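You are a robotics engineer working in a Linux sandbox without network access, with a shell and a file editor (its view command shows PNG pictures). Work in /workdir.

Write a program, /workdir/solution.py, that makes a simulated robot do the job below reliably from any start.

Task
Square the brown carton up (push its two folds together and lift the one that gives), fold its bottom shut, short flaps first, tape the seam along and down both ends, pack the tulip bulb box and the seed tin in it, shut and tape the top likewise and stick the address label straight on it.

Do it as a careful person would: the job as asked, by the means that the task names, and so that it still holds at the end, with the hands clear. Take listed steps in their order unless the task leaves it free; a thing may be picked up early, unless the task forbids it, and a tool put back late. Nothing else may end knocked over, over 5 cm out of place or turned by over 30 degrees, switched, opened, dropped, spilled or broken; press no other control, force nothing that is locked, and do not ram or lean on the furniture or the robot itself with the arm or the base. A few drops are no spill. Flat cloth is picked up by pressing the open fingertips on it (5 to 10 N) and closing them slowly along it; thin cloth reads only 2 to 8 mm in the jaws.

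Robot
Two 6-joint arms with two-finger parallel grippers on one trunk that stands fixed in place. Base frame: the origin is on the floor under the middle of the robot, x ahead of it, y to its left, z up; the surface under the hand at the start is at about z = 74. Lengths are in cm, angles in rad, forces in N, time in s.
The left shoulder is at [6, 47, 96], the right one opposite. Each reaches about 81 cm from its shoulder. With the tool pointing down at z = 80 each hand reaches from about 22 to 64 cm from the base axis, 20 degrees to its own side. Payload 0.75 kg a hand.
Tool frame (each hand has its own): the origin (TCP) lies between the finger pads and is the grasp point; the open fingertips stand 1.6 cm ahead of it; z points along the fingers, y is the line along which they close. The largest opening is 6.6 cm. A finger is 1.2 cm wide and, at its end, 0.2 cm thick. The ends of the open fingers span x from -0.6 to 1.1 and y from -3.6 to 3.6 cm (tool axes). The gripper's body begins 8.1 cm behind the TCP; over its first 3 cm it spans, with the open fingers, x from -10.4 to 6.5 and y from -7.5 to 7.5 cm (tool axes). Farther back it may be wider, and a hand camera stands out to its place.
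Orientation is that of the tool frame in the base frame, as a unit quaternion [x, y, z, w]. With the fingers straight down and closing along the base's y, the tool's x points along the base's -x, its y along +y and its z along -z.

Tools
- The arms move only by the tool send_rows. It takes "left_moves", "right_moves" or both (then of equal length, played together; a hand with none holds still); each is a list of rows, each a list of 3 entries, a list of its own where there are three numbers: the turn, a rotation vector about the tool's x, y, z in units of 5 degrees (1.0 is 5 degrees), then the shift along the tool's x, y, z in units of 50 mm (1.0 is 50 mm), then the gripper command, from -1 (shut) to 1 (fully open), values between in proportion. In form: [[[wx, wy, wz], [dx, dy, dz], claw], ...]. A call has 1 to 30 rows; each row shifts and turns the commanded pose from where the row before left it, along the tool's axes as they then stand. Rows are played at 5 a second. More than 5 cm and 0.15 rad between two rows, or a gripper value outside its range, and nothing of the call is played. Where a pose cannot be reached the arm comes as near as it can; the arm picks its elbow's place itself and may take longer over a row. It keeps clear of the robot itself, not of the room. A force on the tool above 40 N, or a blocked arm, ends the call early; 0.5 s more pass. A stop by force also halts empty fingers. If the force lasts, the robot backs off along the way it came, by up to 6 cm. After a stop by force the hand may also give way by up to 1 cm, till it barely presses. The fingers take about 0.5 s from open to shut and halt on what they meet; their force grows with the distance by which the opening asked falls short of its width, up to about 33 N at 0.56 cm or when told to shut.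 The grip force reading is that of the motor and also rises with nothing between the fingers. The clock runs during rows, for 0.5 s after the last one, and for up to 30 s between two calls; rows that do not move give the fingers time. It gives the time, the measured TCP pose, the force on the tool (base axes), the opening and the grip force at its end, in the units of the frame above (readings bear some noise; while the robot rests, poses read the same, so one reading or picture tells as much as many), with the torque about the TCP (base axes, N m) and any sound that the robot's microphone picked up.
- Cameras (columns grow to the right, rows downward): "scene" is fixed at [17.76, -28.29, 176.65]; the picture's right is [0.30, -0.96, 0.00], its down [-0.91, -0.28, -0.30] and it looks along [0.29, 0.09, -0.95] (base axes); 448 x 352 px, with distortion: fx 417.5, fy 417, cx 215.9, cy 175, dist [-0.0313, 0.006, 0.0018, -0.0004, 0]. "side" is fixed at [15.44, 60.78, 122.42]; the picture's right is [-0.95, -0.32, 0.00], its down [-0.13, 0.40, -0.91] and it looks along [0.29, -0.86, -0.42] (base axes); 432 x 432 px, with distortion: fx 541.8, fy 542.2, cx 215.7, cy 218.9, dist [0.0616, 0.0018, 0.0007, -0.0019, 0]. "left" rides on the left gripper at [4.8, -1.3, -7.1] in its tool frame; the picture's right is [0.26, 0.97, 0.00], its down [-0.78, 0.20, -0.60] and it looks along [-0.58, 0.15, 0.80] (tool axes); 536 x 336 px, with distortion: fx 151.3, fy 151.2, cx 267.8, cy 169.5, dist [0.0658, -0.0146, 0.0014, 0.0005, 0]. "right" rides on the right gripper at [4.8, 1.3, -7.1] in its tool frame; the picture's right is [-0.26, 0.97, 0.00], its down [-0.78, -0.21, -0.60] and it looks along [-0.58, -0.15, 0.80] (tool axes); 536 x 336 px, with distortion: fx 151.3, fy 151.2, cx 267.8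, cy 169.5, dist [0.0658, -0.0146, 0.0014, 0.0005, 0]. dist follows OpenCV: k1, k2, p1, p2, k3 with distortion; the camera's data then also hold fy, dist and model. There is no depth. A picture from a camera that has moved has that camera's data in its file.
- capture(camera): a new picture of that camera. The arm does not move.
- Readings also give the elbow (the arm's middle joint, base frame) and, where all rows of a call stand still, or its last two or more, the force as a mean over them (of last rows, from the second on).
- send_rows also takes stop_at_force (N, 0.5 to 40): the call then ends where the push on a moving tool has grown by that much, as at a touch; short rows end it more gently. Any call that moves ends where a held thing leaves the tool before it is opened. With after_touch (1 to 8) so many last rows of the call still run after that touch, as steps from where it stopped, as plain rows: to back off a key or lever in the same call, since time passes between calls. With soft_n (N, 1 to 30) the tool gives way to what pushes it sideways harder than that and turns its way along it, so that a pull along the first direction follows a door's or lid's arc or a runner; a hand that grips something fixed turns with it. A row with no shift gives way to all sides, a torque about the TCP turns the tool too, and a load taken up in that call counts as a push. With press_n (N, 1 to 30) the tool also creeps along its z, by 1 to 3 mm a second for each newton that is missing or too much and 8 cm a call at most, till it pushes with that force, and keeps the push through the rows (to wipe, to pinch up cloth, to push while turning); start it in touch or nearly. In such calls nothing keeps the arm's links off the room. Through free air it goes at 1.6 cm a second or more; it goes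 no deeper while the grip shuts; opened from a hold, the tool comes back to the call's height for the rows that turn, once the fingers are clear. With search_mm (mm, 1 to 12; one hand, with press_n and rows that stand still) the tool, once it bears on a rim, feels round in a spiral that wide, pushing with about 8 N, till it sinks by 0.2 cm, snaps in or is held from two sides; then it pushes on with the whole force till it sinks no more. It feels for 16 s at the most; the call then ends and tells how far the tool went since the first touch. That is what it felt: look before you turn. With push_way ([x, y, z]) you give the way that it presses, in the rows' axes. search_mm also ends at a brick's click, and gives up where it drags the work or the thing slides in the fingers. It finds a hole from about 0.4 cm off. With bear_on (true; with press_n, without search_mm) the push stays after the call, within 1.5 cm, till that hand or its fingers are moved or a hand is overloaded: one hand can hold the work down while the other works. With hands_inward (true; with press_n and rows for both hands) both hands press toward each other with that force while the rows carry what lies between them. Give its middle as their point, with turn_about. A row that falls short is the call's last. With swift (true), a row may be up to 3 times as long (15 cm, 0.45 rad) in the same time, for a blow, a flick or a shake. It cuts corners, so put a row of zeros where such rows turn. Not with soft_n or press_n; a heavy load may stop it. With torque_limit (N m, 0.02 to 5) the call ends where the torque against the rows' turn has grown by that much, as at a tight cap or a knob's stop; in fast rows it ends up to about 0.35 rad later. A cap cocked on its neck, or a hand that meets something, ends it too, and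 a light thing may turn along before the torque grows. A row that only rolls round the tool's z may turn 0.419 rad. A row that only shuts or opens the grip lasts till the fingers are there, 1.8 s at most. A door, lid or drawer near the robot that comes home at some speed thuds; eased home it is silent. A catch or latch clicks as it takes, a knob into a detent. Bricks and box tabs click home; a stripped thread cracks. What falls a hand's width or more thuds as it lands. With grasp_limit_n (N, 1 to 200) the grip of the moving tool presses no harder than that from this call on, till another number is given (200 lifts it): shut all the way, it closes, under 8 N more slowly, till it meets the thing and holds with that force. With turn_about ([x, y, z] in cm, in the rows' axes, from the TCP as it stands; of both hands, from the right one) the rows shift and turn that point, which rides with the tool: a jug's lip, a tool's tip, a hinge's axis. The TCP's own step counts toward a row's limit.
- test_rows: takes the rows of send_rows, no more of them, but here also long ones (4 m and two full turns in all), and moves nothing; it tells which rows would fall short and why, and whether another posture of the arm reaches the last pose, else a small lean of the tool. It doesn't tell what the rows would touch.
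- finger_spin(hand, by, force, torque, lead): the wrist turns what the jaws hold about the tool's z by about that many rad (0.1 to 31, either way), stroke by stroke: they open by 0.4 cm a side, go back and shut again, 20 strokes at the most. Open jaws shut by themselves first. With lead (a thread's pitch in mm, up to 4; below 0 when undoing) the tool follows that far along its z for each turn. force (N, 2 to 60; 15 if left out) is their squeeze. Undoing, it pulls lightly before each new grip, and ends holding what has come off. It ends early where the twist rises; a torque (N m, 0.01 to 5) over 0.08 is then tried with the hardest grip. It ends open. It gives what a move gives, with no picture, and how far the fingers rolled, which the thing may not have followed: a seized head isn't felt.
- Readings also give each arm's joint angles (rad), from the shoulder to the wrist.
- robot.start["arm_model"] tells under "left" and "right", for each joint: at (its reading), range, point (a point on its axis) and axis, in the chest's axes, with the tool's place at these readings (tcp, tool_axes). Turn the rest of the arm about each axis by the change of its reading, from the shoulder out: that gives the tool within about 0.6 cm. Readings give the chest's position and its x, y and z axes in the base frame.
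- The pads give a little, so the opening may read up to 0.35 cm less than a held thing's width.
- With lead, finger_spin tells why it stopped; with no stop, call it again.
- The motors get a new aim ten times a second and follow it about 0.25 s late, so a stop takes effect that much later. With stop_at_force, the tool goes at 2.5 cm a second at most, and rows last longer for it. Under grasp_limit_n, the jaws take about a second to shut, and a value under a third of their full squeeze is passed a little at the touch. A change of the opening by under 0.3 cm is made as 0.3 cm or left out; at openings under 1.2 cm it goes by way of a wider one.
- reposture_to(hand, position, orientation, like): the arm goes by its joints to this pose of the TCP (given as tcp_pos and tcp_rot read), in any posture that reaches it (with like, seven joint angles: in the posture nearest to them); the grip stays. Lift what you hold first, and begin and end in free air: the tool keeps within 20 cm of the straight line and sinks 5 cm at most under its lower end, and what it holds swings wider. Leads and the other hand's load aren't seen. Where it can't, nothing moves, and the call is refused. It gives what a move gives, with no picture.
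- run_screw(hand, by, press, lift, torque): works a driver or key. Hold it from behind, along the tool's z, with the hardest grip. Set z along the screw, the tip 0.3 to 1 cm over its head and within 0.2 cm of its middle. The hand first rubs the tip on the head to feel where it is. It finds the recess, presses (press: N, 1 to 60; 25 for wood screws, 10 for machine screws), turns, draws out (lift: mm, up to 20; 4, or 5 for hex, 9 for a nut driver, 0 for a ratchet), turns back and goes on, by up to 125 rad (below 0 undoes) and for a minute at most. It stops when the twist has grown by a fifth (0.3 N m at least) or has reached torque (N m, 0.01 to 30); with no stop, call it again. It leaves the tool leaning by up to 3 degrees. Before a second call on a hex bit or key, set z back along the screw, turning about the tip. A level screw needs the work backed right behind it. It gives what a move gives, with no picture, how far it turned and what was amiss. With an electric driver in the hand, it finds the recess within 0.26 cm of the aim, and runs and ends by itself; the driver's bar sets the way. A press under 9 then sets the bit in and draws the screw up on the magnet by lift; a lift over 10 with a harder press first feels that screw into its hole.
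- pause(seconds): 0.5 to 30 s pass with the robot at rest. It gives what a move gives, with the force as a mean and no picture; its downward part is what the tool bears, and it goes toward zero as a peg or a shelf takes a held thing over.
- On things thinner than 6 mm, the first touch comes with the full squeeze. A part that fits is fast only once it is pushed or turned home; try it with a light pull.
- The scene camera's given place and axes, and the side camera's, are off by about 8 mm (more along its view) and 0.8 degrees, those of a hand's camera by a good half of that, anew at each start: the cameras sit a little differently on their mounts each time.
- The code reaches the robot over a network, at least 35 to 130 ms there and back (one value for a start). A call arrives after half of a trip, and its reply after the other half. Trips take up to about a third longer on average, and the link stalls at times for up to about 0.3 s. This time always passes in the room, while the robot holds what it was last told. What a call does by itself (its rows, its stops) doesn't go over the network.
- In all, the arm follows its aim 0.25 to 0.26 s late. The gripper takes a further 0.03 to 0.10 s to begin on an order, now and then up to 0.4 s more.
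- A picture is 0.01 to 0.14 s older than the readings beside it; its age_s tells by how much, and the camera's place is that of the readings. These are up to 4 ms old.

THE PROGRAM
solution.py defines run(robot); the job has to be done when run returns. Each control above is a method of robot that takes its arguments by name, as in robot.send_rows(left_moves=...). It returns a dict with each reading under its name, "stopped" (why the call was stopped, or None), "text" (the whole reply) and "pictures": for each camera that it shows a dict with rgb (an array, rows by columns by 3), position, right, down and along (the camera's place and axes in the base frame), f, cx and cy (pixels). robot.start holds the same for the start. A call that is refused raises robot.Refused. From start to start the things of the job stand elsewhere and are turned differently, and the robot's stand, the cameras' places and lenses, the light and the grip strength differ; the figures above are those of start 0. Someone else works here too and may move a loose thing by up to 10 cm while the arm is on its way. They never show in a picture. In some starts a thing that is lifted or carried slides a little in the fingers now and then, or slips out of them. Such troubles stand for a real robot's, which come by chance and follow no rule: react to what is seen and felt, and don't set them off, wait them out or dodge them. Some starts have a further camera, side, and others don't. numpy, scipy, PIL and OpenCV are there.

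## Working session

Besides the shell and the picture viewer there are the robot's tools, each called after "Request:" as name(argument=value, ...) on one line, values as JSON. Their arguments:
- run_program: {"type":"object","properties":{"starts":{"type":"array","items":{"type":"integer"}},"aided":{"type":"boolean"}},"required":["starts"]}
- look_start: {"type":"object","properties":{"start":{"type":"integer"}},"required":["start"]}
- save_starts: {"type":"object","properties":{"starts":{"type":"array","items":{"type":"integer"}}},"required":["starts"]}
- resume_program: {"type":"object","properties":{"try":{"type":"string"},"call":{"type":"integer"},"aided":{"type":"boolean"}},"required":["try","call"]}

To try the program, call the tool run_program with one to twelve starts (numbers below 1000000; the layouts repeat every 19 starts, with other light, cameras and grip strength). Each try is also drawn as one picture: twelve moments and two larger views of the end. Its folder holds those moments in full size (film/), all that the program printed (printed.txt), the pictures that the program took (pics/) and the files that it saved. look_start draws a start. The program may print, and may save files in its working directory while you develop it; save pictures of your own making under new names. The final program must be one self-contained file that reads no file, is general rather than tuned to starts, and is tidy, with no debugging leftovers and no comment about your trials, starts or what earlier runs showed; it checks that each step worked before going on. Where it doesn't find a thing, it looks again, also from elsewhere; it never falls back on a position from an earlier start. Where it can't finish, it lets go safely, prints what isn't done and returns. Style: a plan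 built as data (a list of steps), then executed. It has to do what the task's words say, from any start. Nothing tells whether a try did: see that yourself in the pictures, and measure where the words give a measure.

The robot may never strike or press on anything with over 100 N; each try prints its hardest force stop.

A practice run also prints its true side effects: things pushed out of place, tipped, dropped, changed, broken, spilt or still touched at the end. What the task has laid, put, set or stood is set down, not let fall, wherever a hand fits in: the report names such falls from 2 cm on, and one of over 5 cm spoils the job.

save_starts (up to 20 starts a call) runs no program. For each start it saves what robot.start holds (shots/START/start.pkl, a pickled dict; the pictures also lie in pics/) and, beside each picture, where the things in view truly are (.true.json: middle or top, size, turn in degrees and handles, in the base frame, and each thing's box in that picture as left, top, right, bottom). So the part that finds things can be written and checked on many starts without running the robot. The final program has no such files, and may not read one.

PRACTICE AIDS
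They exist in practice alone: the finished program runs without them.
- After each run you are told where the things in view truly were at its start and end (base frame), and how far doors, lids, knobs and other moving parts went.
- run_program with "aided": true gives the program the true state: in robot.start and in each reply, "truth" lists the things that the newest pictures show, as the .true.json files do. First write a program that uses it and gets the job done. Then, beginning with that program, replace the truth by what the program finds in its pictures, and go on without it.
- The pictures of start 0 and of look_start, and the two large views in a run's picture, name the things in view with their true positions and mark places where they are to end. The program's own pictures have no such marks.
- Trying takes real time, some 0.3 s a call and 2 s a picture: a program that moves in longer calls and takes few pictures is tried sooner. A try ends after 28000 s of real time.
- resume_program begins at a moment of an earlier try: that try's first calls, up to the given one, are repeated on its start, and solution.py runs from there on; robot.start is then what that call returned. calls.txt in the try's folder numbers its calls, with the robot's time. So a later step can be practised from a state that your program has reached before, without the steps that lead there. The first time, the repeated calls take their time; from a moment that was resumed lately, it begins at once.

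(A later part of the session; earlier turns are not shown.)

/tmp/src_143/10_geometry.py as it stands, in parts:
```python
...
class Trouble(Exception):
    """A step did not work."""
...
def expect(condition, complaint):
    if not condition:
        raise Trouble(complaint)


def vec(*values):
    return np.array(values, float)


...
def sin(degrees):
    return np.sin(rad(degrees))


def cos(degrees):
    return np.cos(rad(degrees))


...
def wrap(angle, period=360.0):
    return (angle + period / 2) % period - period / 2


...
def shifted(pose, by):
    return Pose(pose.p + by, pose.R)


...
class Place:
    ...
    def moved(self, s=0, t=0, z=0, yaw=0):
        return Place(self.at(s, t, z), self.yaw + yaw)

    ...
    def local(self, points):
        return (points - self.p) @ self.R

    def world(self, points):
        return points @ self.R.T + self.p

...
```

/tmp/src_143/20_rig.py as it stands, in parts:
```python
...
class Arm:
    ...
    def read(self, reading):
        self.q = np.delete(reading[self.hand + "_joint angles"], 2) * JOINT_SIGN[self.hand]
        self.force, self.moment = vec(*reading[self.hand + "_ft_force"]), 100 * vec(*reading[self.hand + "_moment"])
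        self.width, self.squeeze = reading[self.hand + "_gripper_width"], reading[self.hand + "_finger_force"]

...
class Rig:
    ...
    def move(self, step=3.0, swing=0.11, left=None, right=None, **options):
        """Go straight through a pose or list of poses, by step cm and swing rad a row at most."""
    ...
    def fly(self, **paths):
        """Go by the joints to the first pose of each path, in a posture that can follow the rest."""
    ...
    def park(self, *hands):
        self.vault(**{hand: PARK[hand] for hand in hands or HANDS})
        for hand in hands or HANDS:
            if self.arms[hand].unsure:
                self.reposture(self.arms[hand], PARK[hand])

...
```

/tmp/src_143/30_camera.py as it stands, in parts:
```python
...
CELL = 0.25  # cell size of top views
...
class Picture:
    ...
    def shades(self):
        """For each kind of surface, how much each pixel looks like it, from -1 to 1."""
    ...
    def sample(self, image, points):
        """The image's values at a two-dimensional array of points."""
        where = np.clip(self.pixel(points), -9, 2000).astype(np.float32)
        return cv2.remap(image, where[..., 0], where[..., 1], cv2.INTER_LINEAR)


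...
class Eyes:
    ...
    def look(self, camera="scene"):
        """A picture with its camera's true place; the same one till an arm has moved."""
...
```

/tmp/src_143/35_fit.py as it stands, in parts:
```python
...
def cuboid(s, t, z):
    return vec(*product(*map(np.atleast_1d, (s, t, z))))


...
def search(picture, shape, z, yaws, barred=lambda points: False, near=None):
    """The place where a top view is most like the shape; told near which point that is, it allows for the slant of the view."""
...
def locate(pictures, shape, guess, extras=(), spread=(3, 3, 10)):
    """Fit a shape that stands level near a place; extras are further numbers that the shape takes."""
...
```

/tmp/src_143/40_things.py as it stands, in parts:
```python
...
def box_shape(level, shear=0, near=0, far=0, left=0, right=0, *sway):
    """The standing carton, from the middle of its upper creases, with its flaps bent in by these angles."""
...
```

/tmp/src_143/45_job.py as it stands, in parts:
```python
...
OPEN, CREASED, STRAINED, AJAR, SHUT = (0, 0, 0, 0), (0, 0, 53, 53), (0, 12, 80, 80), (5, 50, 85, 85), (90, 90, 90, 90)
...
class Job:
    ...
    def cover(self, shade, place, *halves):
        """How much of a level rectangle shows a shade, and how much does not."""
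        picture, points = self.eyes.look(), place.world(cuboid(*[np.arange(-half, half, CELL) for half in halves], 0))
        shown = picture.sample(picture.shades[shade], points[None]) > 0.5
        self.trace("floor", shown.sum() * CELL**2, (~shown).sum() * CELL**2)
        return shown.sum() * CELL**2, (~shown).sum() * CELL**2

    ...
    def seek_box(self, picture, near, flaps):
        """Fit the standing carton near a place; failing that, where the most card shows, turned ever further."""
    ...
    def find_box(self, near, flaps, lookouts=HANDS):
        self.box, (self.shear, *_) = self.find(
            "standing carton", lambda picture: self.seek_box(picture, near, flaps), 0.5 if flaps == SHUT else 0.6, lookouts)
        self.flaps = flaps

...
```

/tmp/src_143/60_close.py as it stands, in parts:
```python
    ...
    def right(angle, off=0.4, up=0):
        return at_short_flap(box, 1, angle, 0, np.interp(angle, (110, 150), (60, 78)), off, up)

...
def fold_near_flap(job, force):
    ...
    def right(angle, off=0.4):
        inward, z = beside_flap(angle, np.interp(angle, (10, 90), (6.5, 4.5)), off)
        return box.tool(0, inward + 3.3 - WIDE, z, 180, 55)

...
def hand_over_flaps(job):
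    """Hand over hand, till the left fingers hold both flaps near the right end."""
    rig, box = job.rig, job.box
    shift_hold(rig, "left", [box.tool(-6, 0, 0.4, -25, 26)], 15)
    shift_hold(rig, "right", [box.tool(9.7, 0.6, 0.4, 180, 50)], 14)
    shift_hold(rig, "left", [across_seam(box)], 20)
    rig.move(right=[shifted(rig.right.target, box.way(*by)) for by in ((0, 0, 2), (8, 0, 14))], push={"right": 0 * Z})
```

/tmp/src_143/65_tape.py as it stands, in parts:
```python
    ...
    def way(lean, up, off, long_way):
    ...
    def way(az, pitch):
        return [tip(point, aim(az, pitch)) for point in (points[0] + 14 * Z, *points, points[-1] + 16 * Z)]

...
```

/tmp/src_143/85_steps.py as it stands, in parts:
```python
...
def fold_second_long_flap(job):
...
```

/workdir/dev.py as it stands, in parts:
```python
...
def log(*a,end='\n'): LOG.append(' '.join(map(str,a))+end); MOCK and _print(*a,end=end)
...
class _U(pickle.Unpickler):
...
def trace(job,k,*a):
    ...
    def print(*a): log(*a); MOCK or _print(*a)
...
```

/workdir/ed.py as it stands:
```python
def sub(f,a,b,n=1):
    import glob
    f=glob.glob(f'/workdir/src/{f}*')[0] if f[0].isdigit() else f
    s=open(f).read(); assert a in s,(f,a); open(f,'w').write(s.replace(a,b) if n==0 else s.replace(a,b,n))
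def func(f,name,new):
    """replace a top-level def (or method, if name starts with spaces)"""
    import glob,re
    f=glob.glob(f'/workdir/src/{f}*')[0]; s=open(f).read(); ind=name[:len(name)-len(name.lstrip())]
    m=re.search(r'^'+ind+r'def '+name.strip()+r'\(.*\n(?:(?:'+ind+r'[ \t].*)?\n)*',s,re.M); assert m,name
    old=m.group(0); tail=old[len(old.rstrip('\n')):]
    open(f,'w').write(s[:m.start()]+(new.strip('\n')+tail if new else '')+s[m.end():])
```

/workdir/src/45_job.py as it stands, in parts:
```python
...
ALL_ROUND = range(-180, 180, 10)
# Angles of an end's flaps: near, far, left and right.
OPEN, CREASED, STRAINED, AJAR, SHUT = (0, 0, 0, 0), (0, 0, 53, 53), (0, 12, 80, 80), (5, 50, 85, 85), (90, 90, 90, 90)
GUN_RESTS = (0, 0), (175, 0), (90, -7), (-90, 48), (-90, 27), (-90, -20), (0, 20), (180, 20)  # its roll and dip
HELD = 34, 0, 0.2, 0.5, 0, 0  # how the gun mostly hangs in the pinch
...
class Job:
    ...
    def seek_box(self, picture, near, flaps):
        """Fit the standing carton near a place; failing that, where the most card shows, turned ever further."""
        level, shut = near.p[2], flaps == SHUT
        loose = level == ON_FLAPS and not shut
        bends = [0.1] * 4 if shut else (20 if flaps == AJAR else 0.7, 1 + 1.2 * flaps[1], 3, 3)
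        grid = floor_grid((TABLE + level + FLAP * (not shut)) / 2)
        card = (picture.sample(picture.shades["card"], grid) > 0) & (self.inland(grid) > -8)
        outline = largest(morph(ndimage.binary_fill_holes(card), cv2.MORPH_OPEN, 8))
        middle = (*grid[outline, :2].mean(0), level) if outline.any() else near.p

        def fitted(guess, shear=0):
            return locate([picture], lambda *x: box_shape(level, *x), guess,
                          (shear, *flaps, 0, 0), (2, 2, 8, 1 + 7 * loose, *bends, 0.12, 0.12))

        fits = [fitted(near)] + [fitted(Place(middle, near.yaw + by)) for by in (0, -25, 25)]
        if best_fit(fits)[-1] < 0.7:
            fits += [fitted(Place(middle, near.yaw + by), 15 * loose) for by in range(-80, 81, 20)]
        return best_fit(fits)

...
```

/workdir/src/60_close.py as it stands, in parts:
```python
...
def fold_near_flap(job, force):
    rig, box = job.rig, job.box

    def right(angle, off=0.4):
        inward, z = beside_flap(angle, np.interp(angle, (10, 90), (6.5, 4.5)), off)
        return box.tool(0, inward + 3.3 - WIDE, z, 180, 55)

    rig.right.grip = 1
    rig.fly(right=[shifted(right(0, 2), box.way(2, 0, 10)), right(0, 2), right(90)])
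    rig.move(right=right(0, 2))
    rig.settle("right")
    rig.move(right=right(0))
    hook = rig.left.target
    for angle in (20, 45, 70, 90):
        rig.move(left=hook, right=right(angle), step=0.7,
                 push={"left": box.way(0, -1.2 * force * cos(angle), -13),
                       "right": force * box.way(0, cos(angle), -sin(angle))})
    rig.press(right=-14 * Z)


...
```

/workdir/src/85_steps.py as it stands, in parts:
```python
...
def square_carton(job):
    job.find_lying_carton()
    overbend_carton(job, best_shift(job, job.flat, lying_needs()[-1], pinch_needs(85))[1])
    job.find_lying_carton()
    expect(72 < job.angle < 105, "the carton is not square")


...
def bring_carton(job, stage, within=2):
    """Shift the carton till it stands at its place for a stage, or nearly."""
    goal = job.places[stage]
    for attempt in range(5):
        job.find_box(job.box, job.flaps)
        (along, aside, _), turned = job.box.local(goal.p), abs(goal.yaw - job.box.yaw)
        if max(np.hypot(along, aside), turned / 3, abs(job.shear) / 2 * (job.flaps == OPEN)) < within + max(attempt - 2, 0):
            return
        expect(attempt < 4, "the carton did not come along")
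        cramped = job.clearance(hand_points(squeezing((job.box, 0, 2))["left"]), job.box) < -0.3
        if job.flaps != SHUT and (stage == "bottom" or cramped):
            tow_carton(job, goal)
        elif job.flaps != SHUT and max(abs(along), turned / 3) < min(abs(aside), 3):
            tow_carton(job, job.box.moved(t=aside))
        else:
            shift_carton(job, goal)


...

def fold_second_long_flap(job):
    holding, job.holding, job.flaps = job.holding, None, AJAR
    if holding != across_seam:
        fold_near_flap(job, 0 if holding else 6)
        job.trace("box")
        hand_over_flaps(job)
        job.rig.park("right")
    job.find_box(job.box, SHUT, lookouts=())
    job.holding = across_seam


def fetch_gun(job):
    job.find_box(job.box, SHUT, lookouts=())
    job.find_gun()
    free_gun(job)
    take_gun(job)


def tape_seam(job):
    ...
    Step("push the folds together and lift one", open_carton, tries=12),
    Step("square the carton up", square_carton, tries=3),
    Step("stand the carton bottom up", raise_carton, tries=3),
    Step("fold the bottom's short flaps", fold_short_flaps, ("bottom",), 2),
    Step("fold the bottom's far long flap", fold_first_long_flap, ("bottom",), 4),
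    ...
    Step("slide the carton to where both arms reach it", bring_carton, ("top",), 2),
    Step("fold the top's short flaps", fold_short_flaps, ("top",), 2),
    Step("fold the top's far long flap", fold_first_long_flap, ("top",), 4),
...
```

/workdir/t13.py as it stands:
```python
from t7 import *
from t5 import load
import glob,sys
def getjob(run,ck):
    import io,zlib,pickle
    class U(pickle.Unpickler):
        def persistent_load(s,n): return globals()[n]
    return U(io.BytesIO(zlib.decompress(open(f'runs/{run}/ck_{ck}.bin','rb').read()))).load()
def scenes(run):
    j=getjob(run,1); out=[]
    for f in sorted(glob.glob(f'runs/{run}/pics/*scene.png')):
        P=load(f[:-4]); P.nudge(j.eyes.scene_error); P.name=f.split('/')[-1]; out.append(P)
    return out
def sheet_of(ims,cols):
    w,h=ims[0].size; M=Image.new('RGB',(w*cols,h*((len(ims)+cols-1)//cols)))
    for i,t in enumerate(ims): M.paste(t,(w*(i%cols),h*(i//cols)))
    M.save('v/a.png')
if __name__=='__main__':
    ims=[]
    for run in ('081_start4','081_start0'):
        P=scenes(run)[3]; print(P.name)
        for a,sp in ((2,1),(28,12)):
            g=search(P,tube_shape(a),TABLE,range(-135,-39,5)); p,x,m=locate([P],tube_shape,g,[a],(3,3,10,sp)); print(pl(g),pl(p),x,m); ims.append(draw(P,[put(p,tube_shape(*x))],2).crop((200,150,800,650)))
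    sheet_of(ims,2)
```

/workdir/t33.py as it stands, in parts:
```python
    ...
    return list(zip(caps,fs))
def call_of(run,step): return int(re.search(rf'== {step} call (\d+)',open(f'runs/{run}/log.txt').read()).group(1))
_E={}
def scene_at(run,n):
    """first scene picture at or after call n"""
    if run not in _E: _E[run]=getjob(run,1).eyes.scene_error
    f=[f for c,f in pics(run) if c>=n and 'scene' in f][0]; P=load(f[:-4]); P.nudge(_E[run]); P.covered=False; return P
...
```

```bash
cd /workdir && cat > t92.py <<'E'
import re,glob,sys,numpy as np
def steps(f):
    out={}; n=None
    for l in open(f):
        m=re.search(r'## (\d+) ',l)
        if m: n=int(m.group(1))
        out.setdefault(n,[]).append(l)
    return out
def c_of(l):
    m=re.search(r'c=\[([^\]]*)\] yaw=(-?\d+)',l)
    return (np.array(list(map(float,m.group(1).split()))),float(m.group(2))) if m else None
for f in sorted(sum([glob.glob(f'runs/{r}_start*/log.txt') for r in sys.argv[1:]],[])):
    S=steps(f)
    if 10 not in S or 6 not in S: continue
    s=f.split('/')[1].replace('_start',':')
    W=[re.search(r'leftW=(\d+)',l).group(1) for l in S[6] if 'leftW' in l and 'see' not in l]
    ang=[re.search(r'\) \[ ?([\d.]+)',l).group(1) for l in S[6] if 'see lying' in l]
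    sh=[re.search(r'\) \[ *(-?[\d.]+)',l).group(1) for l in S[8] if 'see stand' in l]
    w8=[re.search(r'leftW=(\d+)',l).group(1) for l in S[8] if 'leftW' in l and 'see' not in l]
    s+=f' max{W[-1:]} ly{ang[-1]} sh{sh} W{w8}'
    for a in (9,19):
        if a in S:
            cs=[c for c in map(c_of,S[a]) if c]
            if len(cs)>1:
                d=cs[-1][0]-cs[0][0]; y=np.radians(cs[0][1]); s+=f' | ds{d[0]*np.cos(y)+d[1]*np.sin(y):.1f} dt{-d[0]*np.sin(y)+d[1]*np.cos(y):.1f} y{cs[-1][1]-cs[0][1]:.0f}'
    print(s.replace("'",''))
E
python3 t92.py 122 136 137 141
```

```text
122:100 max[135] ly89.6 sh[1.2, 1.7] W[89, 89] | ds-0.1 dt-0.3 y1 | ds0.0 dt-0.2 y1
122:103 max[135] ly88.1 sh[1.2, 1.5] W[88, 88] | ds-0.1 dt-0.3 y2 | ds-0.0 dt-0.1 y0
122:106 max[135] ly91.2 sh[1.9, 2.4] W[88, 88] | ds-0.7 dt-0.7 y3 | ds-0.0 dt-0.5 y1
122:107 max[135] ly87.8 sh[3.8, 4.1] W[87, 87] | ds-1.3 dt1.3 y-2 | ds0.0 dt-0.2 y0
122:108 max[135] ly89. sh[-0.5, 1.6] W[89, 89] | ds-0.4 dt-0.5 y2 | ds0.1 dt-0.2 y1
122:109 max[135] ly88.6 sh[1.9, 2.4] W[88, 88] | ds-1.4 dt-0.5 y2 | ds0.0 dt-0.2 y0
122:111 max[135] ly89. sh[1.2, 1.5] W[88, 88] | ds-0.1 dt-0.3 y1 | ds-0.0 dt-0.2 y1
122:112 max[135] ly88.4 sh[2.3, 3.] W[88, 88] | ds-0.3 dt-0.2 y0 | ds0.0 dt-0.2 y2
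122:113 max[135] ly88.9 sh[1.4, 2.9] W[88, 88] | ds-0.1 dt-0.2 y0 | ds0.1 dt-0.3 y1
122:114 max[135] ly86.2 sh[1.6, 2.5] W[88, 88] | ds-0.2 dt-0.3 y1 | ds0.0 dt-0.4 y1
122:116 max[135] ly88.1 sh[1.5, 2.2] W[88, 88] | ds0.0 dt-0.4 y1
122:98 max[135] ly88.9 sh[1., 2.3] W[88, 88] | ds-0.1 dt-0.5 y1 | ds-0.0 dt-0.3 y0
136:171 max[] ly88.2 sh[0.8, 1.8] W[88, 88] | ds-0.1 dt-0.2 y1 | ds-0.0 dt-0.2 y1
136:173 max[] ly87.3 sh[2.9, 3.3] W[87, 87] | ds-0.1 dt-0.2 y1
136:175 max[] ly88.7 sh[0.3, 0.9] W[88, 88] | ds-0.1 dt-0.1 y1 | ds0.1 dt-0.3 y0
136:177 max[] ly88.6 sh[1.7, 2.8] W[88, 88] | ds0.0 dt-0.4 y1 | ds-0.0 dt-0.1 y2
136:179 max[] ly88.3 sh[2.3, 1.8] W[89, 89] | ds-0.1 dt-0.0 y1 | ds0.1 dt-0.4 y1
136:181 max[] ly88.6 sh[2.1, 3.7] W[88, 88] | ds-0.0 dt-0.2 y1
136:182 max[] ly87.8 sh[2.2, 2.3] W[88, 88] | ds-0.1 dt-0.2 y1 | ds0.1 dt-0.1 y0
136:184 max[] ly87.2 sh[-0.8, 0.8] W[90, 90] | ds0.3 dt-0.2 y0 | ds0.0 dt0.0 y0
136:186 max[] ly92. sh[3.2, 2.] W[88, 88] | ds-0.0 dt-0.2 y0 | ds0.0 dt0.0 y0
136:188 max[] ly89. sh[2.3, 3.5] W[88, 88] | ds-0.0 dt-0.2 y1 | ds0.0 dt0.0 y1
137:172 max[135] ly88.9 sh[2.4, 1.5] W[88, 88] | ds-0.6 dt-0.1 y-1 | ds0.1 dt-0.0 y0
137:174 max[135] ly88.7 sh[1.4, 2.9] W[88, 88] | ds-0.2 dt-0.1 y1 | ds-0.0 dt-0.1 y0
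137:176 max[135] ly88.3 sh[2., 2.7] W[88, 88] | ds-0.1 dt-0.2 y1 | ds0.0 dt0.0 y1
137:178 max[135] ly88.2 sh[2.8, 3.2] W[87, 87] | ds-0.1 dt-0.2 y1 | ds-0.0 dt-0.3 y2
137:180 max[135] ly89.1 sh[1.6, 3.1] W[88, 88] | ds-0.0 dt-0.2 y1 | ds-0.0 dt-0.3 y1
137:183 max[135] ly88.7 sh[1.8, 3.7] W[88, 88] | ds-0.0 dt-0.2 y2 | ds0.1 dt-0.3 y1
137:185 max[135] ly90. sh[1.8, 2.2] W[88, 88] | ds-0.0 dt-0.2 y2 | ds-0.1 dt-0.2 y0
137:187 max[135] ly89.1 sh[1., 0.9] W[88, 88] | ds-0.1 dt-0.3 y2 | ds-0.1 dt-0.3 y0
137:189 max[135] ly91.5 sh[1.3, 2.2] W[88, 88] | ds-0.0 dt0.1 y1 | ds-0.0 dt-0.2 y0
137:192 max[134] ly86.3 sh[4.2, 3.9] W[85, 87] | ds-0.1 dt-0.4 y2 | ds0.3 dt-0.5 y1
137:198 max[135] ly87.8 sh[1.2, 1.9] W[88, 88] | ds-0.1 dt-0.2 y1 | ds0.1 dt-0.1 y0
137:222 max[135] ly92.3 sh[-0., -0.] W[90, 90] | ds0.2 dt-0.0 y2 | ds0.0 dt-0.3 y2
141:241 max[135] ly89.4 sh[1.9, 2.5] W[88, 88] | ds-0.0 dt-0.1 y1 | ds-0.0 dt-0.2 y1
141:249 max[134] ly86. sh[2., 3.3] W[87, 87] | ds0.0 dt0.0 y0 | ds-0.0 dt-0.1 y0
141:258 max[135] ly85.2 sh[1.8, 2.2] W[88, 88] | ds-0.0 dt-0.1 y2 | ds-0.1 dt-0.4 y2
141:260 max[135] ly91.2 sh[0.2, 0.5] W[90, 90] | ds0.1 dt-0.4 y3 | ds-0.0 dt-0.1 y0
141:264 max[135] ly88.6 sh[2., 3.1] W[87, 88] | ds-0.2 dt0.1 y1 | ds0.0 dt-0.2 y1
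141:279 max[135] ly91. sh[2.1, 3.4] W[88, 88] | ds0.2 dt-0.3 y3 | ds0.2 dt-0.1 y1
```

```bash
cd /workdir && cat t7.py | head -30; cat t5.py | head -20; cat mk.py; sed -n 1,140p src/30_camera.py
```

```text
from lay3 import *
from PIL import Image,ImageDraw
import time
def draw(P,items,k=2):
    im=Image.fromarray(P.rgb).resize((P.rgb.shape[1]*k,P.rgb.shape[0]*k),Image.BICUBIC); d=ImageDraw.Draw(im)
    for parts in items:
        for _,c in parts:
            w,_=rim(P,c)
            for u in P.pixel(w@c): d.point(tuple((u+0.5)*k),fill=(0,255,255))
    return im
put=lambda pl,sh:[(s,pl.world(c)) for s,c in sh]
if __name__=='__main__':
  for n in range(19):
    s,T,L=layout(n); P=Picture(s['pictures']['scene']); t0=time.time(); out=[]
    def rep(k,pl,m,tp,ty,per): out.append(f"{k} {m:.2f} {(pl.p-tp)[:2].round(1)} {wrap(pl.yaw-ty,per):.0f}")
    pl,x,m=locate([P],tube_shape,search(P,tube_shape(2),TABLE,range(-140,-39,5)),(2,),(3,3,10,0.5)); rep('flat',pl,m,L.p,L.yaw,360)
    sh=label_shape()+[('grey',cuboid((6.2,8.5),(-6,6),0)),('grey',cuboid((-3,8),(4.3,6),0)),('grey',cuboid((-3,8),(-6,-4.3),0))]
    lb,x,m=locate([P],label_shape,search(P,sh,LABEL_LEVEL,range(-180,180,10))); t=T['address label']; rep('lab',lb,m,vec(*t['centre']),t['yaw']+90,360); av=[Block(lb,(-7,9),(-7,7),(-9,1))]
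    for it in (TULIPS,TIN):
        pl,x,m=locate([P],lambda:item_shape(it),search(P,item_shape(it),TABLE,range(0,180,10) if it.oblong else [0],av)); t=T[it.name]; rep(it.name[:3],pl,m,vec(*t['centre']),t['yaw'] if it.oblong else pl.yaw,180); av.append(Block(pl,(-8,8),(-4,4),(0,7)))
    pl,x,m=locate([P],gun_shape,search(P,gun_shape()[:2],GUN_LEVEL,range(-180,180,10)))
    if 'red tape gun' in T: t=T['red tape gun']; rep('gun',pl,m,vec(*t['handles'][0]),t['yaw'],360)
    else: out.append(f'gun {m:.2f} yaw {pl.yaw:.0f}')
    print(n,' | '.join(out))
  print(time.time()-t0)
from core import *
import json
from PIL import Image
def load(f):
    d=json.load(open(f+'.json')); d=d.get('camera',d); d['rgb']=np.array(Image.open(f+'.png').convert('RGB')); P=Picture(d); P.rgb=d['rgb']; return P
if __name__=='__main__':
    print(open('runs/079_start4/pics/591_scene.json').read()[:600])
    P=load('runs/079_start4/pics/591_scene'); box=Place((35,-6.6,84.5),-61)
    t,z=np.meshgrid(np.arange(-10,10,.05),np.arange(3,-14,-.05)); pts=box.world(np.stack([0*t-10.85,t,z],-1))
    Image.fromarray(P.sample(P.rgb,pts)).save('v/a.png')
# mk.py EXP [N... | RUN:CK] : build solution.py from src/*.py + dev.py + EXP; dry-run it
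import sys,glob,base64,subprocess,os
s=''.join(open(f).read() for f in sorted(glob.glob('src/[0-8]*.py')))+open('dev.py').read(); a=sys.argv[2:]
if a and ':' in a[0]:
    r,c=a[0].split(':'); d=(glob.glob(f'runs/{r}') or glob.glob(f'runs/{int(r):03d}_*'))[0]
    s+=f"SAVED={base64.b64encode(open(f'{d}/ck_{c}.bin','rb').read())!r}\n"
    print(os.path.basename(d),[l for l in open(d+'/log.txt') if f'== {c} ' in l][-1:]); a=[str(int(d.split('start')[-1])%19)]
open('solution.py','w').write(s+open(sys.argv[1]).read())
if a: subprocess.run(['python3','mock2.py',*a])


# ---------------------------------------------------------------- pictures and calibration

CELL = 0.25  # cell size of top views
TABLE_COLOUR = vec(4.55, 4.82, 4.57)  # logarithms of its red, green and blue
SURVEY = {  # joint angles that show each hand camera the table in many ways
    "left": [(-1.0, 0.35, 1.6, 0.6, 0.7, -1.85), (-0.78, 0.35, 1.4, -0.1, 1.2, -0.85),
             (-1.0, 0.7, 1.05, -0.8, 0.6, -0.7), (-0.9, 0.25, 1.6, -0.05, 1.0, 0.2),
             (-0.45, 0.05, 1.95, -0.85, 1.05, 0.9), (-1.1, 0.45, 1.25, 0.05, 1.3, 1.4),
             (-0.76, 0.3, 1.5, -0.1, 1.15, 2.1), (-0.8, 0.4, 1.35, -0.75, 0.7, 2.6)],
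    "right": [(0.15, -0.24, 2.17, 0.0, 1.17, -1.9), (0.8, -0.05, 1.95, -0.1, 1.05, -1.2),
              (0.5, 0.05, 2.05, 0.85, 0.9, -0.1), (0.65, -0.05, 2.1, -0.45, 0.9, 0.5),
              (-0.05, -0.2, 2.3, 1.25, 1.4, 0.85), (-0.3, -0.2, 2.25, 1.05, 1.0, 1.4),
              (0.9, 0.5, 1.1, -0.2, 1.4, 1.65), (0.7, 0.1, 1.6, 0.0, 1.35, 2.3)]}


class Picture:
    """A picture with its camera's place."""

    covered = True  # whether the grey arms may hide something in it

    def __init__(self, data, cast=0):
        log = np.log(np.asarray(data["rgb"], np.float32) + 12)
        table = (log @ (-1, 2, -1) > 0.3) & (log[..., 1] - log[..., 0] > 0.04)
        self.cast = np.median(log[table], 0) - TABLE_COLOUR if table.mean() > 0.01 else cast
        self.log = (log - self.cast).astype(np.float32)  # with the table as the measure of the light
        self.p = vec(*data["position"])
        self.R = frame(vec(*data["along"]), vec(*data["right"]))
        self.K = np.array([[data["f"], 0, data["cx"]], [0, data.get("fy", data["f"]), data["cy"]], [0, 0, 1]])
        self.dist = vec(*data.get("dist", [0] * 5))

    @cached_property
    def shades(self):
        """For each kind of surface, how much each pixel looks like it, from -1 to 1."""
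        red, green, blue = np.moveaxis(self.log, -1, 0)
        warm, yellow, light = red - green, green - blue, (self.log - TABLE_COLOUR).mean(-1)

        def shade(*terms):
            return np.clip(np.min(terms, 0), -1, 1).astype(np.float32)

        colourless = shade((warm + 0.13) / 0.1, (0.16 - warm) / 0.08, (0.21 - yellow) / 0.1)
        return {"card": shade((warm + 0.02) / 0.15, (yellow - 0.18) / 0.12),
                "lit card": shade((warm + 0.02) / 0.15, (light - 0.05) / 0.3),
                "red": shade((warm - 0.35) / 0.2, (0.36 - yellow) / 0.2),
                "grey": shade((warm + 0.16) / 0.06, (0.12 - warm) / 0.06, (0.13 - yellow) / 0.06, (0.05 - light) / 0.15),
                "metal": shade(colourless, (light + 0.12) / 0.2),
                "pale": shade(colourless, (light - 0.05) / 0.25),
                "paper": shade(colourless, (light - 0.3) / 0.3)}

    def nudge(self, by):
        self.p, self.R = self.p + by[:3], rot(by[3:]) @ self.R

    def pixel(self, points):
        local = (np.asarray(points) - self.p) @ self.R
        x, y = np.moveaxis(local[..., :2] / np.maximum(local[..., 2:], 1e-3), -1, 0)
        k1, k2, p1, p2, k3 = self.dist
        r = np.minimum(x * x + y * y, 4.5)
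        gain = 1 + r * (k1 + r * (k2 + r * k3))
        bent = [x * gain + 2 * p1 * x * y + p2 * (r + 2 * x * x), y * gain + p1 * (r + 2 * y * y) + 2 * p2 * x * y]
        return np.stack(bent, -1) * np.diag(self.K)[:2] + self.K[:2, 2]

    def ray(self, pixels):
        pixels = np.asarray(pixels, float)
        flat = cv2.undistortPoints(pixels.reshape(-1, 1, 2), self.K, self.dist).reshape(pixels.shape)
        return np.concatenate([flat, np.ones_like(flat[..., :1])], -1) @ self.R.T

    def ground(self, pixels, z):
        """Where the rays through these pixels meet height z."""
        ray = self.ray(pixels)
        return self.p + ray * (z - self.p[2]) / ray[..., 2:]

    def sample(self, image, points):
        """The image's values at a two-dimensional array of points."""
        where = np.clip(self.pixel(points), -9, 2000).astype(np.float32)
        return cv2.remap(image, where[..., 0], where[..., 1], cv2.INTER_LINEAR)


def floor_grid(z=TABLE, cell=CELL):
    x, y = np.meshgrid(np.arange(85, 10, -cell), np.arange(50, -85, -cell), indexing="ij")
    return np.stack([x, y, np.full_like(x, z)], -1)


def morph(mask, operation, radius):
    size = 2 * int(radius) + 1
    disk = cv2.getStructuringElement(cv2.MORPH_ELLIPSE, (size, size))
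    return cv2.morphologyEx(mask.astype(np.uint8), operation, disk) > 0


def largest(mask):
    labels, count = ndimage.label(mask)
    return labels == 1 + np.argmax(np.bincount(labels.ravel())[1:]) if count else mask


def blur(image, sigma):
    return cv2.GaussianBlur(image.astype(np.float32), (0, 0), sigma)


def is_green(log):
    return (log[..., 1] - log[..., 0] > 0.13) & (log[..., 1] - log[..., 2] > 0.05)


def is_brown(log):
    warmth = log[..., 0] - log[..., 1]
    return (warmth > 0.08) & (warmth < 0.45) & (log[..., 1] - log[..., 2] > 0.2)


def table_map(scene):
    """Points on the table and the flat carton, and which of them are that."""
    points = floor_grid()
    log = scene.sample(scene.log, points)
    card = morph(largest(morph(is_brown(log), cv2.MORPH_OPEN, 4)), cv2.MORPH_CLOSE, 8)
    wood = largest(morph(is_green(log), cv2.MORPH_CLOSE, 2))
    points[..., 2] += blur(morph(card, cv2.MORPH_DILATE, 1), 2)
    return points, morph(morph(wood | card, cv2.MORPH_CLOSE, 3), cv2.MORPH_ERODE, 4)


def drift(points, camera):
    """How what is seen at points of a level plane drifts as the camera shifts and turns."""
    ray = points - camera
    move = np.concatenate([np.broadcast_to(np.eye(3), (len(ray), 3, 3)), np.cross(np.eye(3), ray[:, None])], 1)
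    return move[..., :2] - ray[:, None, :2] * move[..., 2:] / ray[:, None, 2:]


def mismatch(scene, picture, flat, points, usable, scale):
    """Normal equations, in both cameras' poses, of the difference between their top views."""
    ray = points - picture.p
    near = norm(ray, axis=-1)
    seen = (usable & (picture.sample(flat, points) > 0.9) & (-ray[..., 2] > 0.33 * near)).astype(np.float32)
    if seen.sum() * CELL**2 < 300:
        return None
    crop = ndimage.find_objects(seen.astype(int))[0]
    points, seen, shrink = points[crop], seen[crop], max(1, int(scale / CELL / 1.2))

    def small(image):
        size = (image.shape[1] // shrink, image.shape[0] // shrink)
        return cv2.resize(image.astype(np.float32), size, interpolation=cv2.INTER_AREA)

    weight, cells = small(seen), small(points)
    cell, inside = abs(cells[0, 0, 0] - cells[1, 0, 0]), weight > 0.9
```

```bash
cd /workdir && cat core.py; cat > t93.py <<'E'
from t33 import *
import sys,re
def cov(P,place,*halves):
    pts=place.world(cuboid(*[np.arange(-h,h,CELL) for h in halves],0)); s=P.sample(P.shades['card'],pts[None])>0.5; return s.mean()
def truth(run,step):
    L=open(f'runs/{run}/log.txt').read().split(f'== {step} call')[0].strip().split('\n')[-1]
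    m=re.search(r'c=\[([^\]]*)\] yaw=(-?\d+)',L); return vec(*map(float,m.group(1).split())),float(m.group(2))
E=[]
for d in sorted(sum([glob.glob(f'runs/{r}_start*') for r in sys.argv[1:]],[])):
    run=d.split('/')[1]; s=run
    for st in (10,20):
      try:
        j=getjob(run,st); P=scene_at(run,call_of(run,st)); P.covered=True; c,y=truth(run,st); level=j.box.p[2]
        s+=' |'; e=[]
        for near,far in ((0.7,1),(6,1),(20,61)):
            fl=(0,90,90,90) if far==1 else AJAR
            p,x,m=locate([P],lambda *x:box_shape(level,*x),j.box.moved(1,-1.5,yaw=8),(0,*fl,0,0),(2,2,8,1+7*(st==10),near,far,3,3,.12,.12))
            l=p.local(c); e+=[l[0],l[1],wrap(p.yaw-y,180),m]
        s+=f' {e[4]:.1f} {e[5]:.1f} {e[6]:.0f} m{e[7]:.2f}'; E.append(e)
        j2=getjob(run,st+1); P2=scene_at(run,call_of(run,st+1))
        s+=f' open {cov(P,j.box.moved(t=-4.6),2,1.5):.2f} shut {cov(P2,j2.box.moved(t=-4.6),2,1.5):.2f}'
      except Exception as ex: s+=' '+repr(ex)[:30]
    print(s)
E=np.array(E); print(E.mean(0).round(2),E.std(0).round(2),E.min(0).round(2),E.max(0).round(2),sep='\n')
E
python3 t93.py 137 141
```

```text
import glob as _g
exec(''.join(open(f).read() for f in sorted(_g.glob('/workdir/src/[0-8]*.py')))+open('/workdir/dev.py').read())
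137_start172 | -0.3 -0.2 -2 m0.97 open 0.00 shut 0.97 | -0.3 -0.2 -1 m0.81 open 0.00 shut 1.00
137_start174 | -0.2 -0.6 -0 m0.89 open 0.00 shut 1.00 | 0.0 -0.6 -0 m0.90 open 0.03 shut 1.00
137_start176 | 0.2 -0.1 -0 m0.87 open 0.17 shut 1.00 | 0.2 -0.1 -1 m0.92 open 0.21 shut 1.00
137_start178 | -0.2 -0.3 -0 m0.90 open 0.00 shut 1.00 | -0.3 -0.5 -1 m0.96 open 0.00 shut 1.00
137_start180 | 0.1 -0.2 -0 m0.85 open 0.00 shut 1.00 | 0.1 -0.3 -0 m0.88 open 0.02 shut 1.00
137_start183 | 0.5 -0.2 0 m0.92 open 0.00 shut 1.00 | 0.5 -0.1 1 m0.88 open 0.01 shut 1.00
137_start185 | -0.2 -1.1 0 m0.82 open 0.00 shut 1.00 | -0.1 -1.1 1 m0.93 open 0.00 shut 1.00
137_start187 | 0.2 -0.1 -1 m0.78 open 0.00 shut 1.00 | 0.1 -0.1 -0 m0.89 open 0.01 shut 1.00
137_start189 | -0.4 -0.6 0 m0.86 open 0.00 shut 1.00 | -0.4 -0.6 1 m0.82 open 0.06 shut 1.00
137_start192 | -0.1 -0.3 -1 m0.84 open 0.00 shut 0.98 | -0.2 -0.5 -1 m0.94 open 0.00 shut 1.00
137_start198 | 0.0 -0.3 -1 m0.92 open 0.00 shut 1.00 | -0.0 -0.3 -0 m0.96 open 0.00 shut 1.00
137_start222 | -0.0 -0.2 1 m0.77 open 0.02 shut 0.95 | 0.0 -0.3 0 m0.73 open 0.02 shut 1.00
141_start241 | 0.1 -0.4 0 m0.91 open 0.15 shut 1.00 | 0.2 -0.3 0 m0.91 open 0.04 shut 1.00
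141_start249 | -0.1 -0.3 -0 m0.85 open 0.95 shut 1.00 | -0.1 -0.4 -0 m0.79 open 0.97 shut 0.99
141_start258 | -0.1 -0.3 -1 m0.87 open 0.00 shut 1.00 | -0.2 -0.4 -1 m0.91 open 0.00 shut 1.00
141_start260 | 0.1 -0.4 1 m0.74 open 0.00 shut 0.94 | -0.1 -0.5 1 m0.89 open 0.14 shut 1.00
141_start264 | 0.1 -0.3 -1 m0.89 open 0.22 shut 1.00 | 0.1 -0.3 -0 m0.77 open 0.22 shut 1.00
141_start279 | -0.1 -0.3 1 m0.80 open 0.57 shut 1.00 | -0.0 -0.2 -0 m0.89 open 0.33 shut 1.00
[-0.03 -0.33 -0.08  0.85 -0.03 -0.35 -0.14  0.87 -0.02 -0.32 -0.09  0.86]
[0.22 0.24 0.74 0.09 0.22 0.23 0.7  0.06 0.23 0.24 0.75 0.1 ]
[-0.45 -1.06 -1.95  0.49 -0.45 -1.06 -1.96  0.73 -0.47 -1.06 -1.94  0.51]
[ 0.55  0.21  1.63  0.97  0.55 -0.06  1.38  0.97  0.62  0.19  1.92  0.99]
```

```bash
cd /workdir && cat ed.py && cat > /tmp/p.py <<'E'
from ed import *
sub('45','''# Angles of an end's flaps: near, far, left and right.
OPEN, CREASED, STRAINED, AJAR, SHUT = (0, 0, 0, 0), (0, 0, 53, 53), (0, 12, 80, 80), (5, 50, 85, 85), (90, 90, 90, 90)
''','''# Angles of an end's flaps (near, far, left and right), and by how much they vary.
OPEN, CREASED, STRAINED = (0, 0, 0, 0), (0, 0, 53, 53), (0, 12, 80, 80)
AJAR, HALF_SHUT, SHUT = (5, 50, 85, 85), (0, 90, 90, 90), (90, 90, 90, 90)
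FLAP_PLAY = {OPEN: (0.7, 1, 3, 3), CREASED: (0.7, 1, 3, 3), STRAINED: (0.7, 15, 3, 3),
             AJAR: (20, 60, 3, 3), HALF_SHUT: (6, 1, 3, 3), SHUT: (0.1, 0.1, 0.1, 0.1)}
''')
sub('45','''        bends = [0.1] * 4 if shut else (20 if flaps == AJAR else 0.7, 1 + 1.2 * flaps[1], 3, 3)
''','')
sub('45','1 + 7 * loose, *bends, 0.12','1 + 7 * loose, *FLAP_PLAY[flaps], 0.12')
sub('85','expect(72 < job.angle < 105,','expect(84 - 4 * job.attempt < job.angle < 105,')
sub('85','square_carton, tries=3','square_carton, tries=4')
sub('85','''        (along, aside, _), turned = job.box.local(goal.p), abs(goal.yaw - job.box.yaw)
        if max(np.hypot(along, aside), turned / 3, abs(job.shear) / 2 * (job.flaps == OPEN)) < within + max(attempt - 2, 0):
''','''        (along, aside, _), turned = job.box.local(goal.p), abs(goal.yaw - job.box.yaw)
        sheared = abs(job.shear) * (job.flaps == OPEN) / (2 + 3 * attempt)
        if max(np.hypot(along, aside), turned / 3, sheared) < within + max(attempt - 2, 0):
''')
sub('85','fold_short_flaps, ("bottom",), 2','fold_short_flaps, ("bottom",), 4')
sub('85','fold_short_flaps, ("top",), 2','fold_short_flaps, ("top",), 3')
func('85','fold_second_long_flap','''def fold_second_long_flap(job):
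    holding, job.holding, job.flaps = job.holding, None, AJAR
    if not holding:
        job.rig.park("right")
        box, _, match = job.seek_box(job.eyes.look(), job.box, HALF_SHUT)
        job.trace("az", job.box.local(box.p), box.yaw - job.box.yaw, match)
        job.box = box if match > 0.6 else job.box
    if holding != across_seam:
        fold_near_flap(job, 0 if holding else 6)
        job.trace("box")
        hand_over_flaps(job)
        job.rig.park("right")
    job.find_box(job.box, SHUT, lookouts=())
    if job.cover("card", job.box.moved(t=-4.6), 2, 1.5)[1] > 3.5:  # the gap between the short flaps shows
        job.flaps = AJAR
        raise Trouble("the near flap did not fold")
    job.holding = across_seam
''')
sub('60','''    rig.fly(right=[shifted(right(0, 2), box.way(2, 0, 10)), right(0, 2), right(90)])
    rig.move(right=right(0, 2))''','''    rig.fly(right=[shifted(right(0, 2.8), box.way(2, 0, 10)), right(0, 2.8), right(90)])
    rig.move(right=right(0, 2.8))''')
E
PYTHONPATH=. python3 /tmp/p.py && cat src/65_tape.py
```

```text
def sub(f,a,b,n=1):
    import glob
    f=glob.glob(f'/workdir/src/{f}*')[0] if f[0].isdigit() else f
    s=open(f).read(); assert a in s,(f,a); open(f,'w').write(s.replace(a,b) if n==0 else s.replace(a,b,n))
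def func(f,name,new):
    """replace a top-level def (or method, if name starts with spaces)"""
    import glob,re
    f=glob.glob(f'/workdir/src/{f}*')[0]; s=open(f).read(); ind=name[:len(name)-len(name.lstrip())]
    m=re.search(r'^'+ind+r'def '+name.strip()+r'\(.*\n(?:(?:'+ind+r'[ \t].*)?\n)*',s,re.M); assert m,name
    old=m.group(0); tail=old[len(old.rstrip('\n')):]
    open(f,'w').write(s[:m.start()]+(new.strip('\n')+tail if new else '')+s[m.end():])


# ---------------------------------------------------------------- taping

def lifting_way(job, dip):
    """The way onto the gun's handle, up, round to where the gun points outward, and to the carton's right end."""
    gun, home, hanging = job.gun, job.places["gun"], held_pose(*HELD)
    facing, outward = gun.yaw + job.gun_roll, azimuth(home.p - SHOULDER["right"])
    ahead = np.clip(STAND_FRONT + 12 - gun.at(-6)[0], 0, 4)  # near the stand, the nose is not dragged back

    def way(lean, up, off, long_way):
        by = wrap(outward + off - facing)
        by -= long_way * np.copysign(360, by)
        lifting = [Pose(gun.at(1 + s, 0, 1 + z), aim(facing, pitch))
                   for s, z, pitch in ((0, 20, 90 - lean), (0, 0, 90 - lean), (2 + ahead, 14, 85 - lean))]
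        turning = [Pose(gun.moved(6 + ahead).toward(home.moved(7), share).at(z=up), aim(facing + share * by, pitch))
                   for share, pitch in np.linspace((0, 70 - abs(lean) / 2), (1, 70 + job.gun_roll / 9), 7)]
        return [*lifting, *turning, Pose(home.at(10, 0, 33), aim(outward + off, 15)),
                *[with_gun(hanging, job.box, *stage) for stage in ((22, 4, -15, -6), (18, 3, -10, -6))]]

    def clear(way):
        noses = [pose.p + far * (cos(job.gun_roll) * cos(dip) * np.cross(pose.R[:, 1], Z) - sin(dip) * Z)
                 for pose, far in product(way[4:-3], (14, NOSE))]
        return min(job.clearance(hand_points(way[:3]), gun) + 1, job.clearance(vec(*noses), gun) - 3)

    return best_way(job.rig.right, (way(*how) for how in product((0, 25, -25), (31, 26), (45, 60, 30), (0, 1))), clear=clear)


def rub_gun(job, *points):
    """Press the shut fingertips on the gun at the first point, and take it along by friction through the others."""
    rig = job.rig

    def way(az, pitch):
        return [tip(point, aim(az, pitch)) for point in (points[0] + 14 * Z, *points, points[-1] + 16 * Z)]

    path = best_way(rig.right, (way(az, pitch) for pitch in (88, 74, 62) for az in (0, -45, 45, -90, 90, -135, 135)),
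                    clear=lambda way: job.clearance(hand_points(way, 0), job.gun))
    rig.right.grip = -1
    rig.fly(right=path)
    rig.move(right=path[1], step=1.5)
    rig.settle("right")
    rig.right.unsure = True
    rig.move(right=[path[1]] * 9 + path[2:-1], step=norm(np.diff(points, axis=0), axis=1).sum() / 19, press_n=7)
    rig.move(right=path[-1])
    rig.park("right")
    job.find_gun()


def topple_gun(job):
    """Draw a gun that stands on edge clear of the stand and tip it over by the top of its roll, best onto its side plate."""
    top = job.gun.moved(*job.gun_tilt @ ROLL + ROLL_RADIUS * Z)
    out = np.clip(STAND_FRONT + 5 - job.gun.at(-6)[0], 0, 12) * X

    def dislike(side):
        points = top.world(sheet((-15, 11), (4 * side, 13 * side), -8)) + out
        return 2 * side * job.gun_tilt[1, 2] - min(job.clearance(points, job.gun), job.inland(points).min() + 3, 3)

    side = sorted((1, -1), key=dislike)[job.attempt % 4 == 3]
    rub_gun(job, top.at(0, 0.7 * side), top.at(0, 0.7 * side) + out, top.at(0, 8 * side) + out)
    expect(job.gun_roll != 90, "the tape gun stands on edge")


def drag_gun(job):
    """Draw a fallen gun to where there is room to lift it, unless it has that."""
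    gun = job.gun
    ends = vec(gun.p, gun.at(*job.gun_tilt @ GUN_CENTRE))

    def dislike(by):
        handle, roll = ends + by
        reach = norm((handle - SHOULDER["right"])[:2])
        return 2 * norm(by) + shortfall(job.clearance(handle, gun) - 13, job.clearance(roll, gun) - 11,
                                        2 * (job.inland(roll) - 8), reach - 25, 47 - reach,
                                        (6 - norm(roll - job.places["gun"].at(10))) / 2)

    by = min(cuboid(range(-24, 25, 3), range(-39, 22, 3), 0), key=dislike)
    job.trace("az", by)
    if norm(by) > 3.5:
        rub_gun(job, ends[1] + 3.4 * Z, ends[1] + 3.4 * Z + by)


def free_gun(job):
    """Get a gun that has fallen or been moved to lie flat and in the open."""
    if job.gun_roll == 90:
        topple_gun(job)
    if not job.gun_at_home:
        drag_gun(job)


def take_gun(job):
    """Pinch the handle from above, lift it so that the gun swings down in the pinch, and show it to the cameras."""
    rig, path = job.rig, lifting_way(job, 52)
    rig.right.grip = 1
    rig.fly(right=path)
    rig.move(right=shifted(path[1], 3 * Z))
    rig.settle("right")
    rig.move(right=path[1], step=1)
    rig.jaws(rows=5, limit=200, right=-1)
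    expect(1.8 < rig.right.width < 2.8, "the fingers missed the tape gun's handle")
    rig.move(right=path[2:-3], step=2.5, push={"right": GUN_WEIGHT * Z})
    rig.right.push = 0 * Z
    job.hold_gun(held_pose(*HELD))
    dip = deg(np.arccos(min(PAD_GRIP * rig.right.squeeze / (GUN_WEIGHT * GUN_CENTRE[0]), 0.75)))
    pitch = dip - HELD[0]
    for _ in range(3):
        rig.move(right=[Pose(path[-3].p, aim(azimuth(path[-3].R[:, 2]), pitch)), *path[-2:]], step=2.5, hold=2)
        job.find_gun_in_hand()
        pitch -= 0.5 * (HELD[0] - job.slant)
        if job.slant > HELD[0] - 3:
            break
        rig.move(right=path[-2], step=2.5)


def gun_over(box, s, z, lean, t=0):
    """The gun's pose with the roller's middle at a point over the seam; it leans back by lean."""
    R = box.R @ turn(Y, -lean) @ np.column_stack([-Z, -X, Y])
    return Pose(box.at(s, t, z) - R @ ROLLER, R)


def with_gun(held, box, *stage):
    gun = gun_over(box, *stage)
    R = gun.R @ held.R.T
    return Pose(gun.p - R @ held.p, R)


class Strip:
    """Lays one strip: up the left end, along the seam, down the right end. Each 2 cm that stick are heard to rip."""

    WALL, TOP = LONG + CARD / 2 + ROLLER_RADIUS, CARD / 2 + ROLLER_RADIUS
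    APPROACH = (20, 6, -20, -6), (8, 6, -15, -8), (-12, 5, -8, -8), (-15.5, 3, -5, -6)
    ASIDE = -1.4, 1.4, -3, 3

    def __init__(self, job):
        self.job, self.rig, self.box = job, job.rig, job.box
        self.stage, self.width = (-15, -5, 0), job.rig.right.width
        self.line = self.side = 0.0  # where the seam has been felt to be, and how far the arm has to aim off it

    def hand(self, *stage):
        return with_gun(self.job.held, self.box, *stage)

    @property
    def roller(self):
        pose = self.rig.right.pose
        return self.box.local(pose.p + pose.R @ self.rig.right.lever)

    @property
    def lag(self):
        """How far the roller has given way, told by how far the handle has forced the jaws apart."""
        return np.interp(self.rig.right.width - self.width, (0.01, 0.04, 0.8), (0.6, 1.7, 7.5))

    def roll(self, s, z, lean, along=0, down=0, step=0.7, **options):
        """Move the roller, keeping it over the seam and pushing with these forces; give the number of rips."""
        stages = np.linspace(self.stage, (s, z, lean), int(abs(lean - self.stage[2]) / 6) + 2)[1:]
        self.stage, self.rig.heard = stages[-1], ""
        self.rig.move(right=[self.hand(*stage, self.line + self.side) for stage in stages], step=step,
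                      push={"right": self.box.way(along, 0, -down)}, **options)
        self.side = np.clip(self.side + 0.5 * (self.line - self.roller[1]), -1.2, 1.2)
        self.job.trace("roller")
        return self.rig.heard.count("rip")

    def stick(self, stage, onward, off, along=0, down=0):
        """Roll on to a stage; where nothing rips, roll a little onward, then lift off and feel for the seam to either side."""
        if self.roll(*stage, along, down):
            return
        stage, middle = vec(*stage) + (*onward, 0), self.line
        for by in (*self.ASIDE, None):
            if self.roll(*stage, 1.3 * along, 1.3 * down, hold=1):
                return
            expect(by and "snap" not in self.rig.heard, "the tape does not stick")
            if self.roll(*stage + (*off, 0)):
                self.roll(*stage, along, down)
                return
            self.line = middle + by
            self.roll(*stage + (*off, 0))

    def start(self):
        arm = self.rig.right
        self.rig.move(step=2.5, right=[self.hand(*stage) for stage in (*self.APPROACH, (-15.5, -2, 0, -2), self.stage)])
        for self.line in (0, *self.ASIDE):
            self.roll(-14, -5, -2, step=1.5)
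            self.rig.settle("right", within=0.2)
            self.roll(-self.WALL - 0.5, -5, -2)
            bite, rips, free = 2.2, 0, arm.moment  # the gun gives way in the pinch
            for z in (-5, -4.5, -3.9):
                rips += self.roll(bite - self.WALL, z, 1, 5, hold=int(not rips))
                force = abs((arm.moment - free) @ arm.pose.R[:, 2]) / arm.lever[0]
                bite += np.clip(0.5 * (5 - force), 0, 0.8) * (not rips)
            rips = rips or self.roll(-self.WALL - 1, -3.9, -2)
            if rips:
                break
        expect(rips, "the tape did not stick to the left end")
        if rips < 2:
            self.stick((bite - self.WALL, -3, 1), (0, 0.5), (-3.2, 0), 5)
        self.roll(bite - self.WALL, -1.2, 1, 5)
        self.roll(0.8 - self.WALL, -0.3, -2, 2)
        for s in (0.6 - self.WALL, -9):
            self.roll(s, self.TOP + 0.6, -4)

    def run_along(self):
        """The left hand makes way only once the tape has taken on both flaps."""
        force = 9
        self.roll(-9.4, self.TOP - 0.2, -4, 0, force, hold=1)
        expect(self.roller[2] > self.TOP - 1.2, "the roller is not on the carton")
        for s in np.linspace(-7.1, 6.7, 6):
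            self.stick((s, self.TOP - 0.2, -6), (0.6, 0), (0, 1.2), 1, force)
            expect(self.lag < 3, "the roller has stuck")
            force = np.clip(force + 0.5 * (6 - self.rig.right.force[2]), 5, 16)
            if self.job.holding == across_seam:
                self.job.holding = beside_seam
                shift_hold(self.rig, "left", [round_gun(self.box), beside_seam(self.box)], 20, grip=-1)
        self.roll(9.4, self.TOP - 0.2, -6, 1, force)
        self.roll(10, self.TOP + 0.3, -8)
        self.roll(self.WALL + 1.5, self.TOP + 1, -70, step=2.5)

    def finish(self):
        z = self.lag - 1.3
        self.roll(self.WALL + 1.7, z, -90, step=2)
        self.stick((self.WALL, z, -90), (-0.4, -0.5), (1.8, 0), -6)
        for z in np.arange(self.stage[1] - 0.6, -6, -0.6):
            ripped = self.roll(self.stage[0], z, -90, -7)
            if self.roller[2] - self.lag < (-3.1 if ripped else -5):
                break
        for lean in (-50, -40, -32, -24, -16):
            give = self.lag - 0.6
            self.roll(self.WALL - 0.5 * give * cos(lean), -4.3 - give * sin(lean), lean, -4, step=2)
            if "snap" in self.rig.heard:
                break
        self.rig.move(right=[self.hand(self.WALL + 6, -3, lean), self.hand(*self.APPROACH[0])], step=1.5, push={"right": 0 * Z})
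        expect("snap" in self.rig.heard, "the blade did not cut the tape")

    def withdraw(self):
        """Take the gun off the carton from wherever it is."""
        stages = [stage for stage in self.APPROACH[::-1] if stage[0] > min(self.roller[0], 20) - 7]
        self.rig.move(right=[self.hand(*stage) for stage in stages], step=2, push={"right": 0 * Z})


def return_gun(job):
    """Stand the gun on its nose and lower the handle till it lies as it lay."""
    rig, gun = job.rig, job.places["gun"]
    reach = (NOSE - job.held.R[:, 0] @ (PINCH * Z - job.held.p)) * X

    def hand(dip, pitch, az, up=0):
        pinch = gun.at(NOSE) + (up + 0.8 * sin(dip)) * Z - aim(gun.yaw + az, dip - 90) @ reach
        R = aim(gun.yaw + az, pitch)
        return Pose(pinch - PINCH * R[:, 2], R)

    def way(pitch, az):
        return [*[hand(66, 66 - job.slant, az, up) for up in (8, 2)],
                *[hand(dip, np.interp(dip, (0, 66), (pitch, 66 - job.slant)), np.interp(dip, (0, 30), (0.3 * az, az)))
                  for dip in range(66, -1, -11)]]

    Strip(job).withdraw()
    path = best_way(rig.right, (way(pitch, az) for az in (0, 15, 30) for pitch in (70, 52, 90)), onward=True)
    rig.move(right=path[:2], step=2.5)
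    rig.settle("right", within=0.3)
    job.trace("gun")
    rig.right.bear()
    rig.move(right=path[2:], step=1.5)
    job.trace("gun")
    rig.jaws(rows=4, right=0.6)
    job.held = None
    rig.move(right=shifted(rig.right.target, 14 * Z))
    rig.park("right")
```

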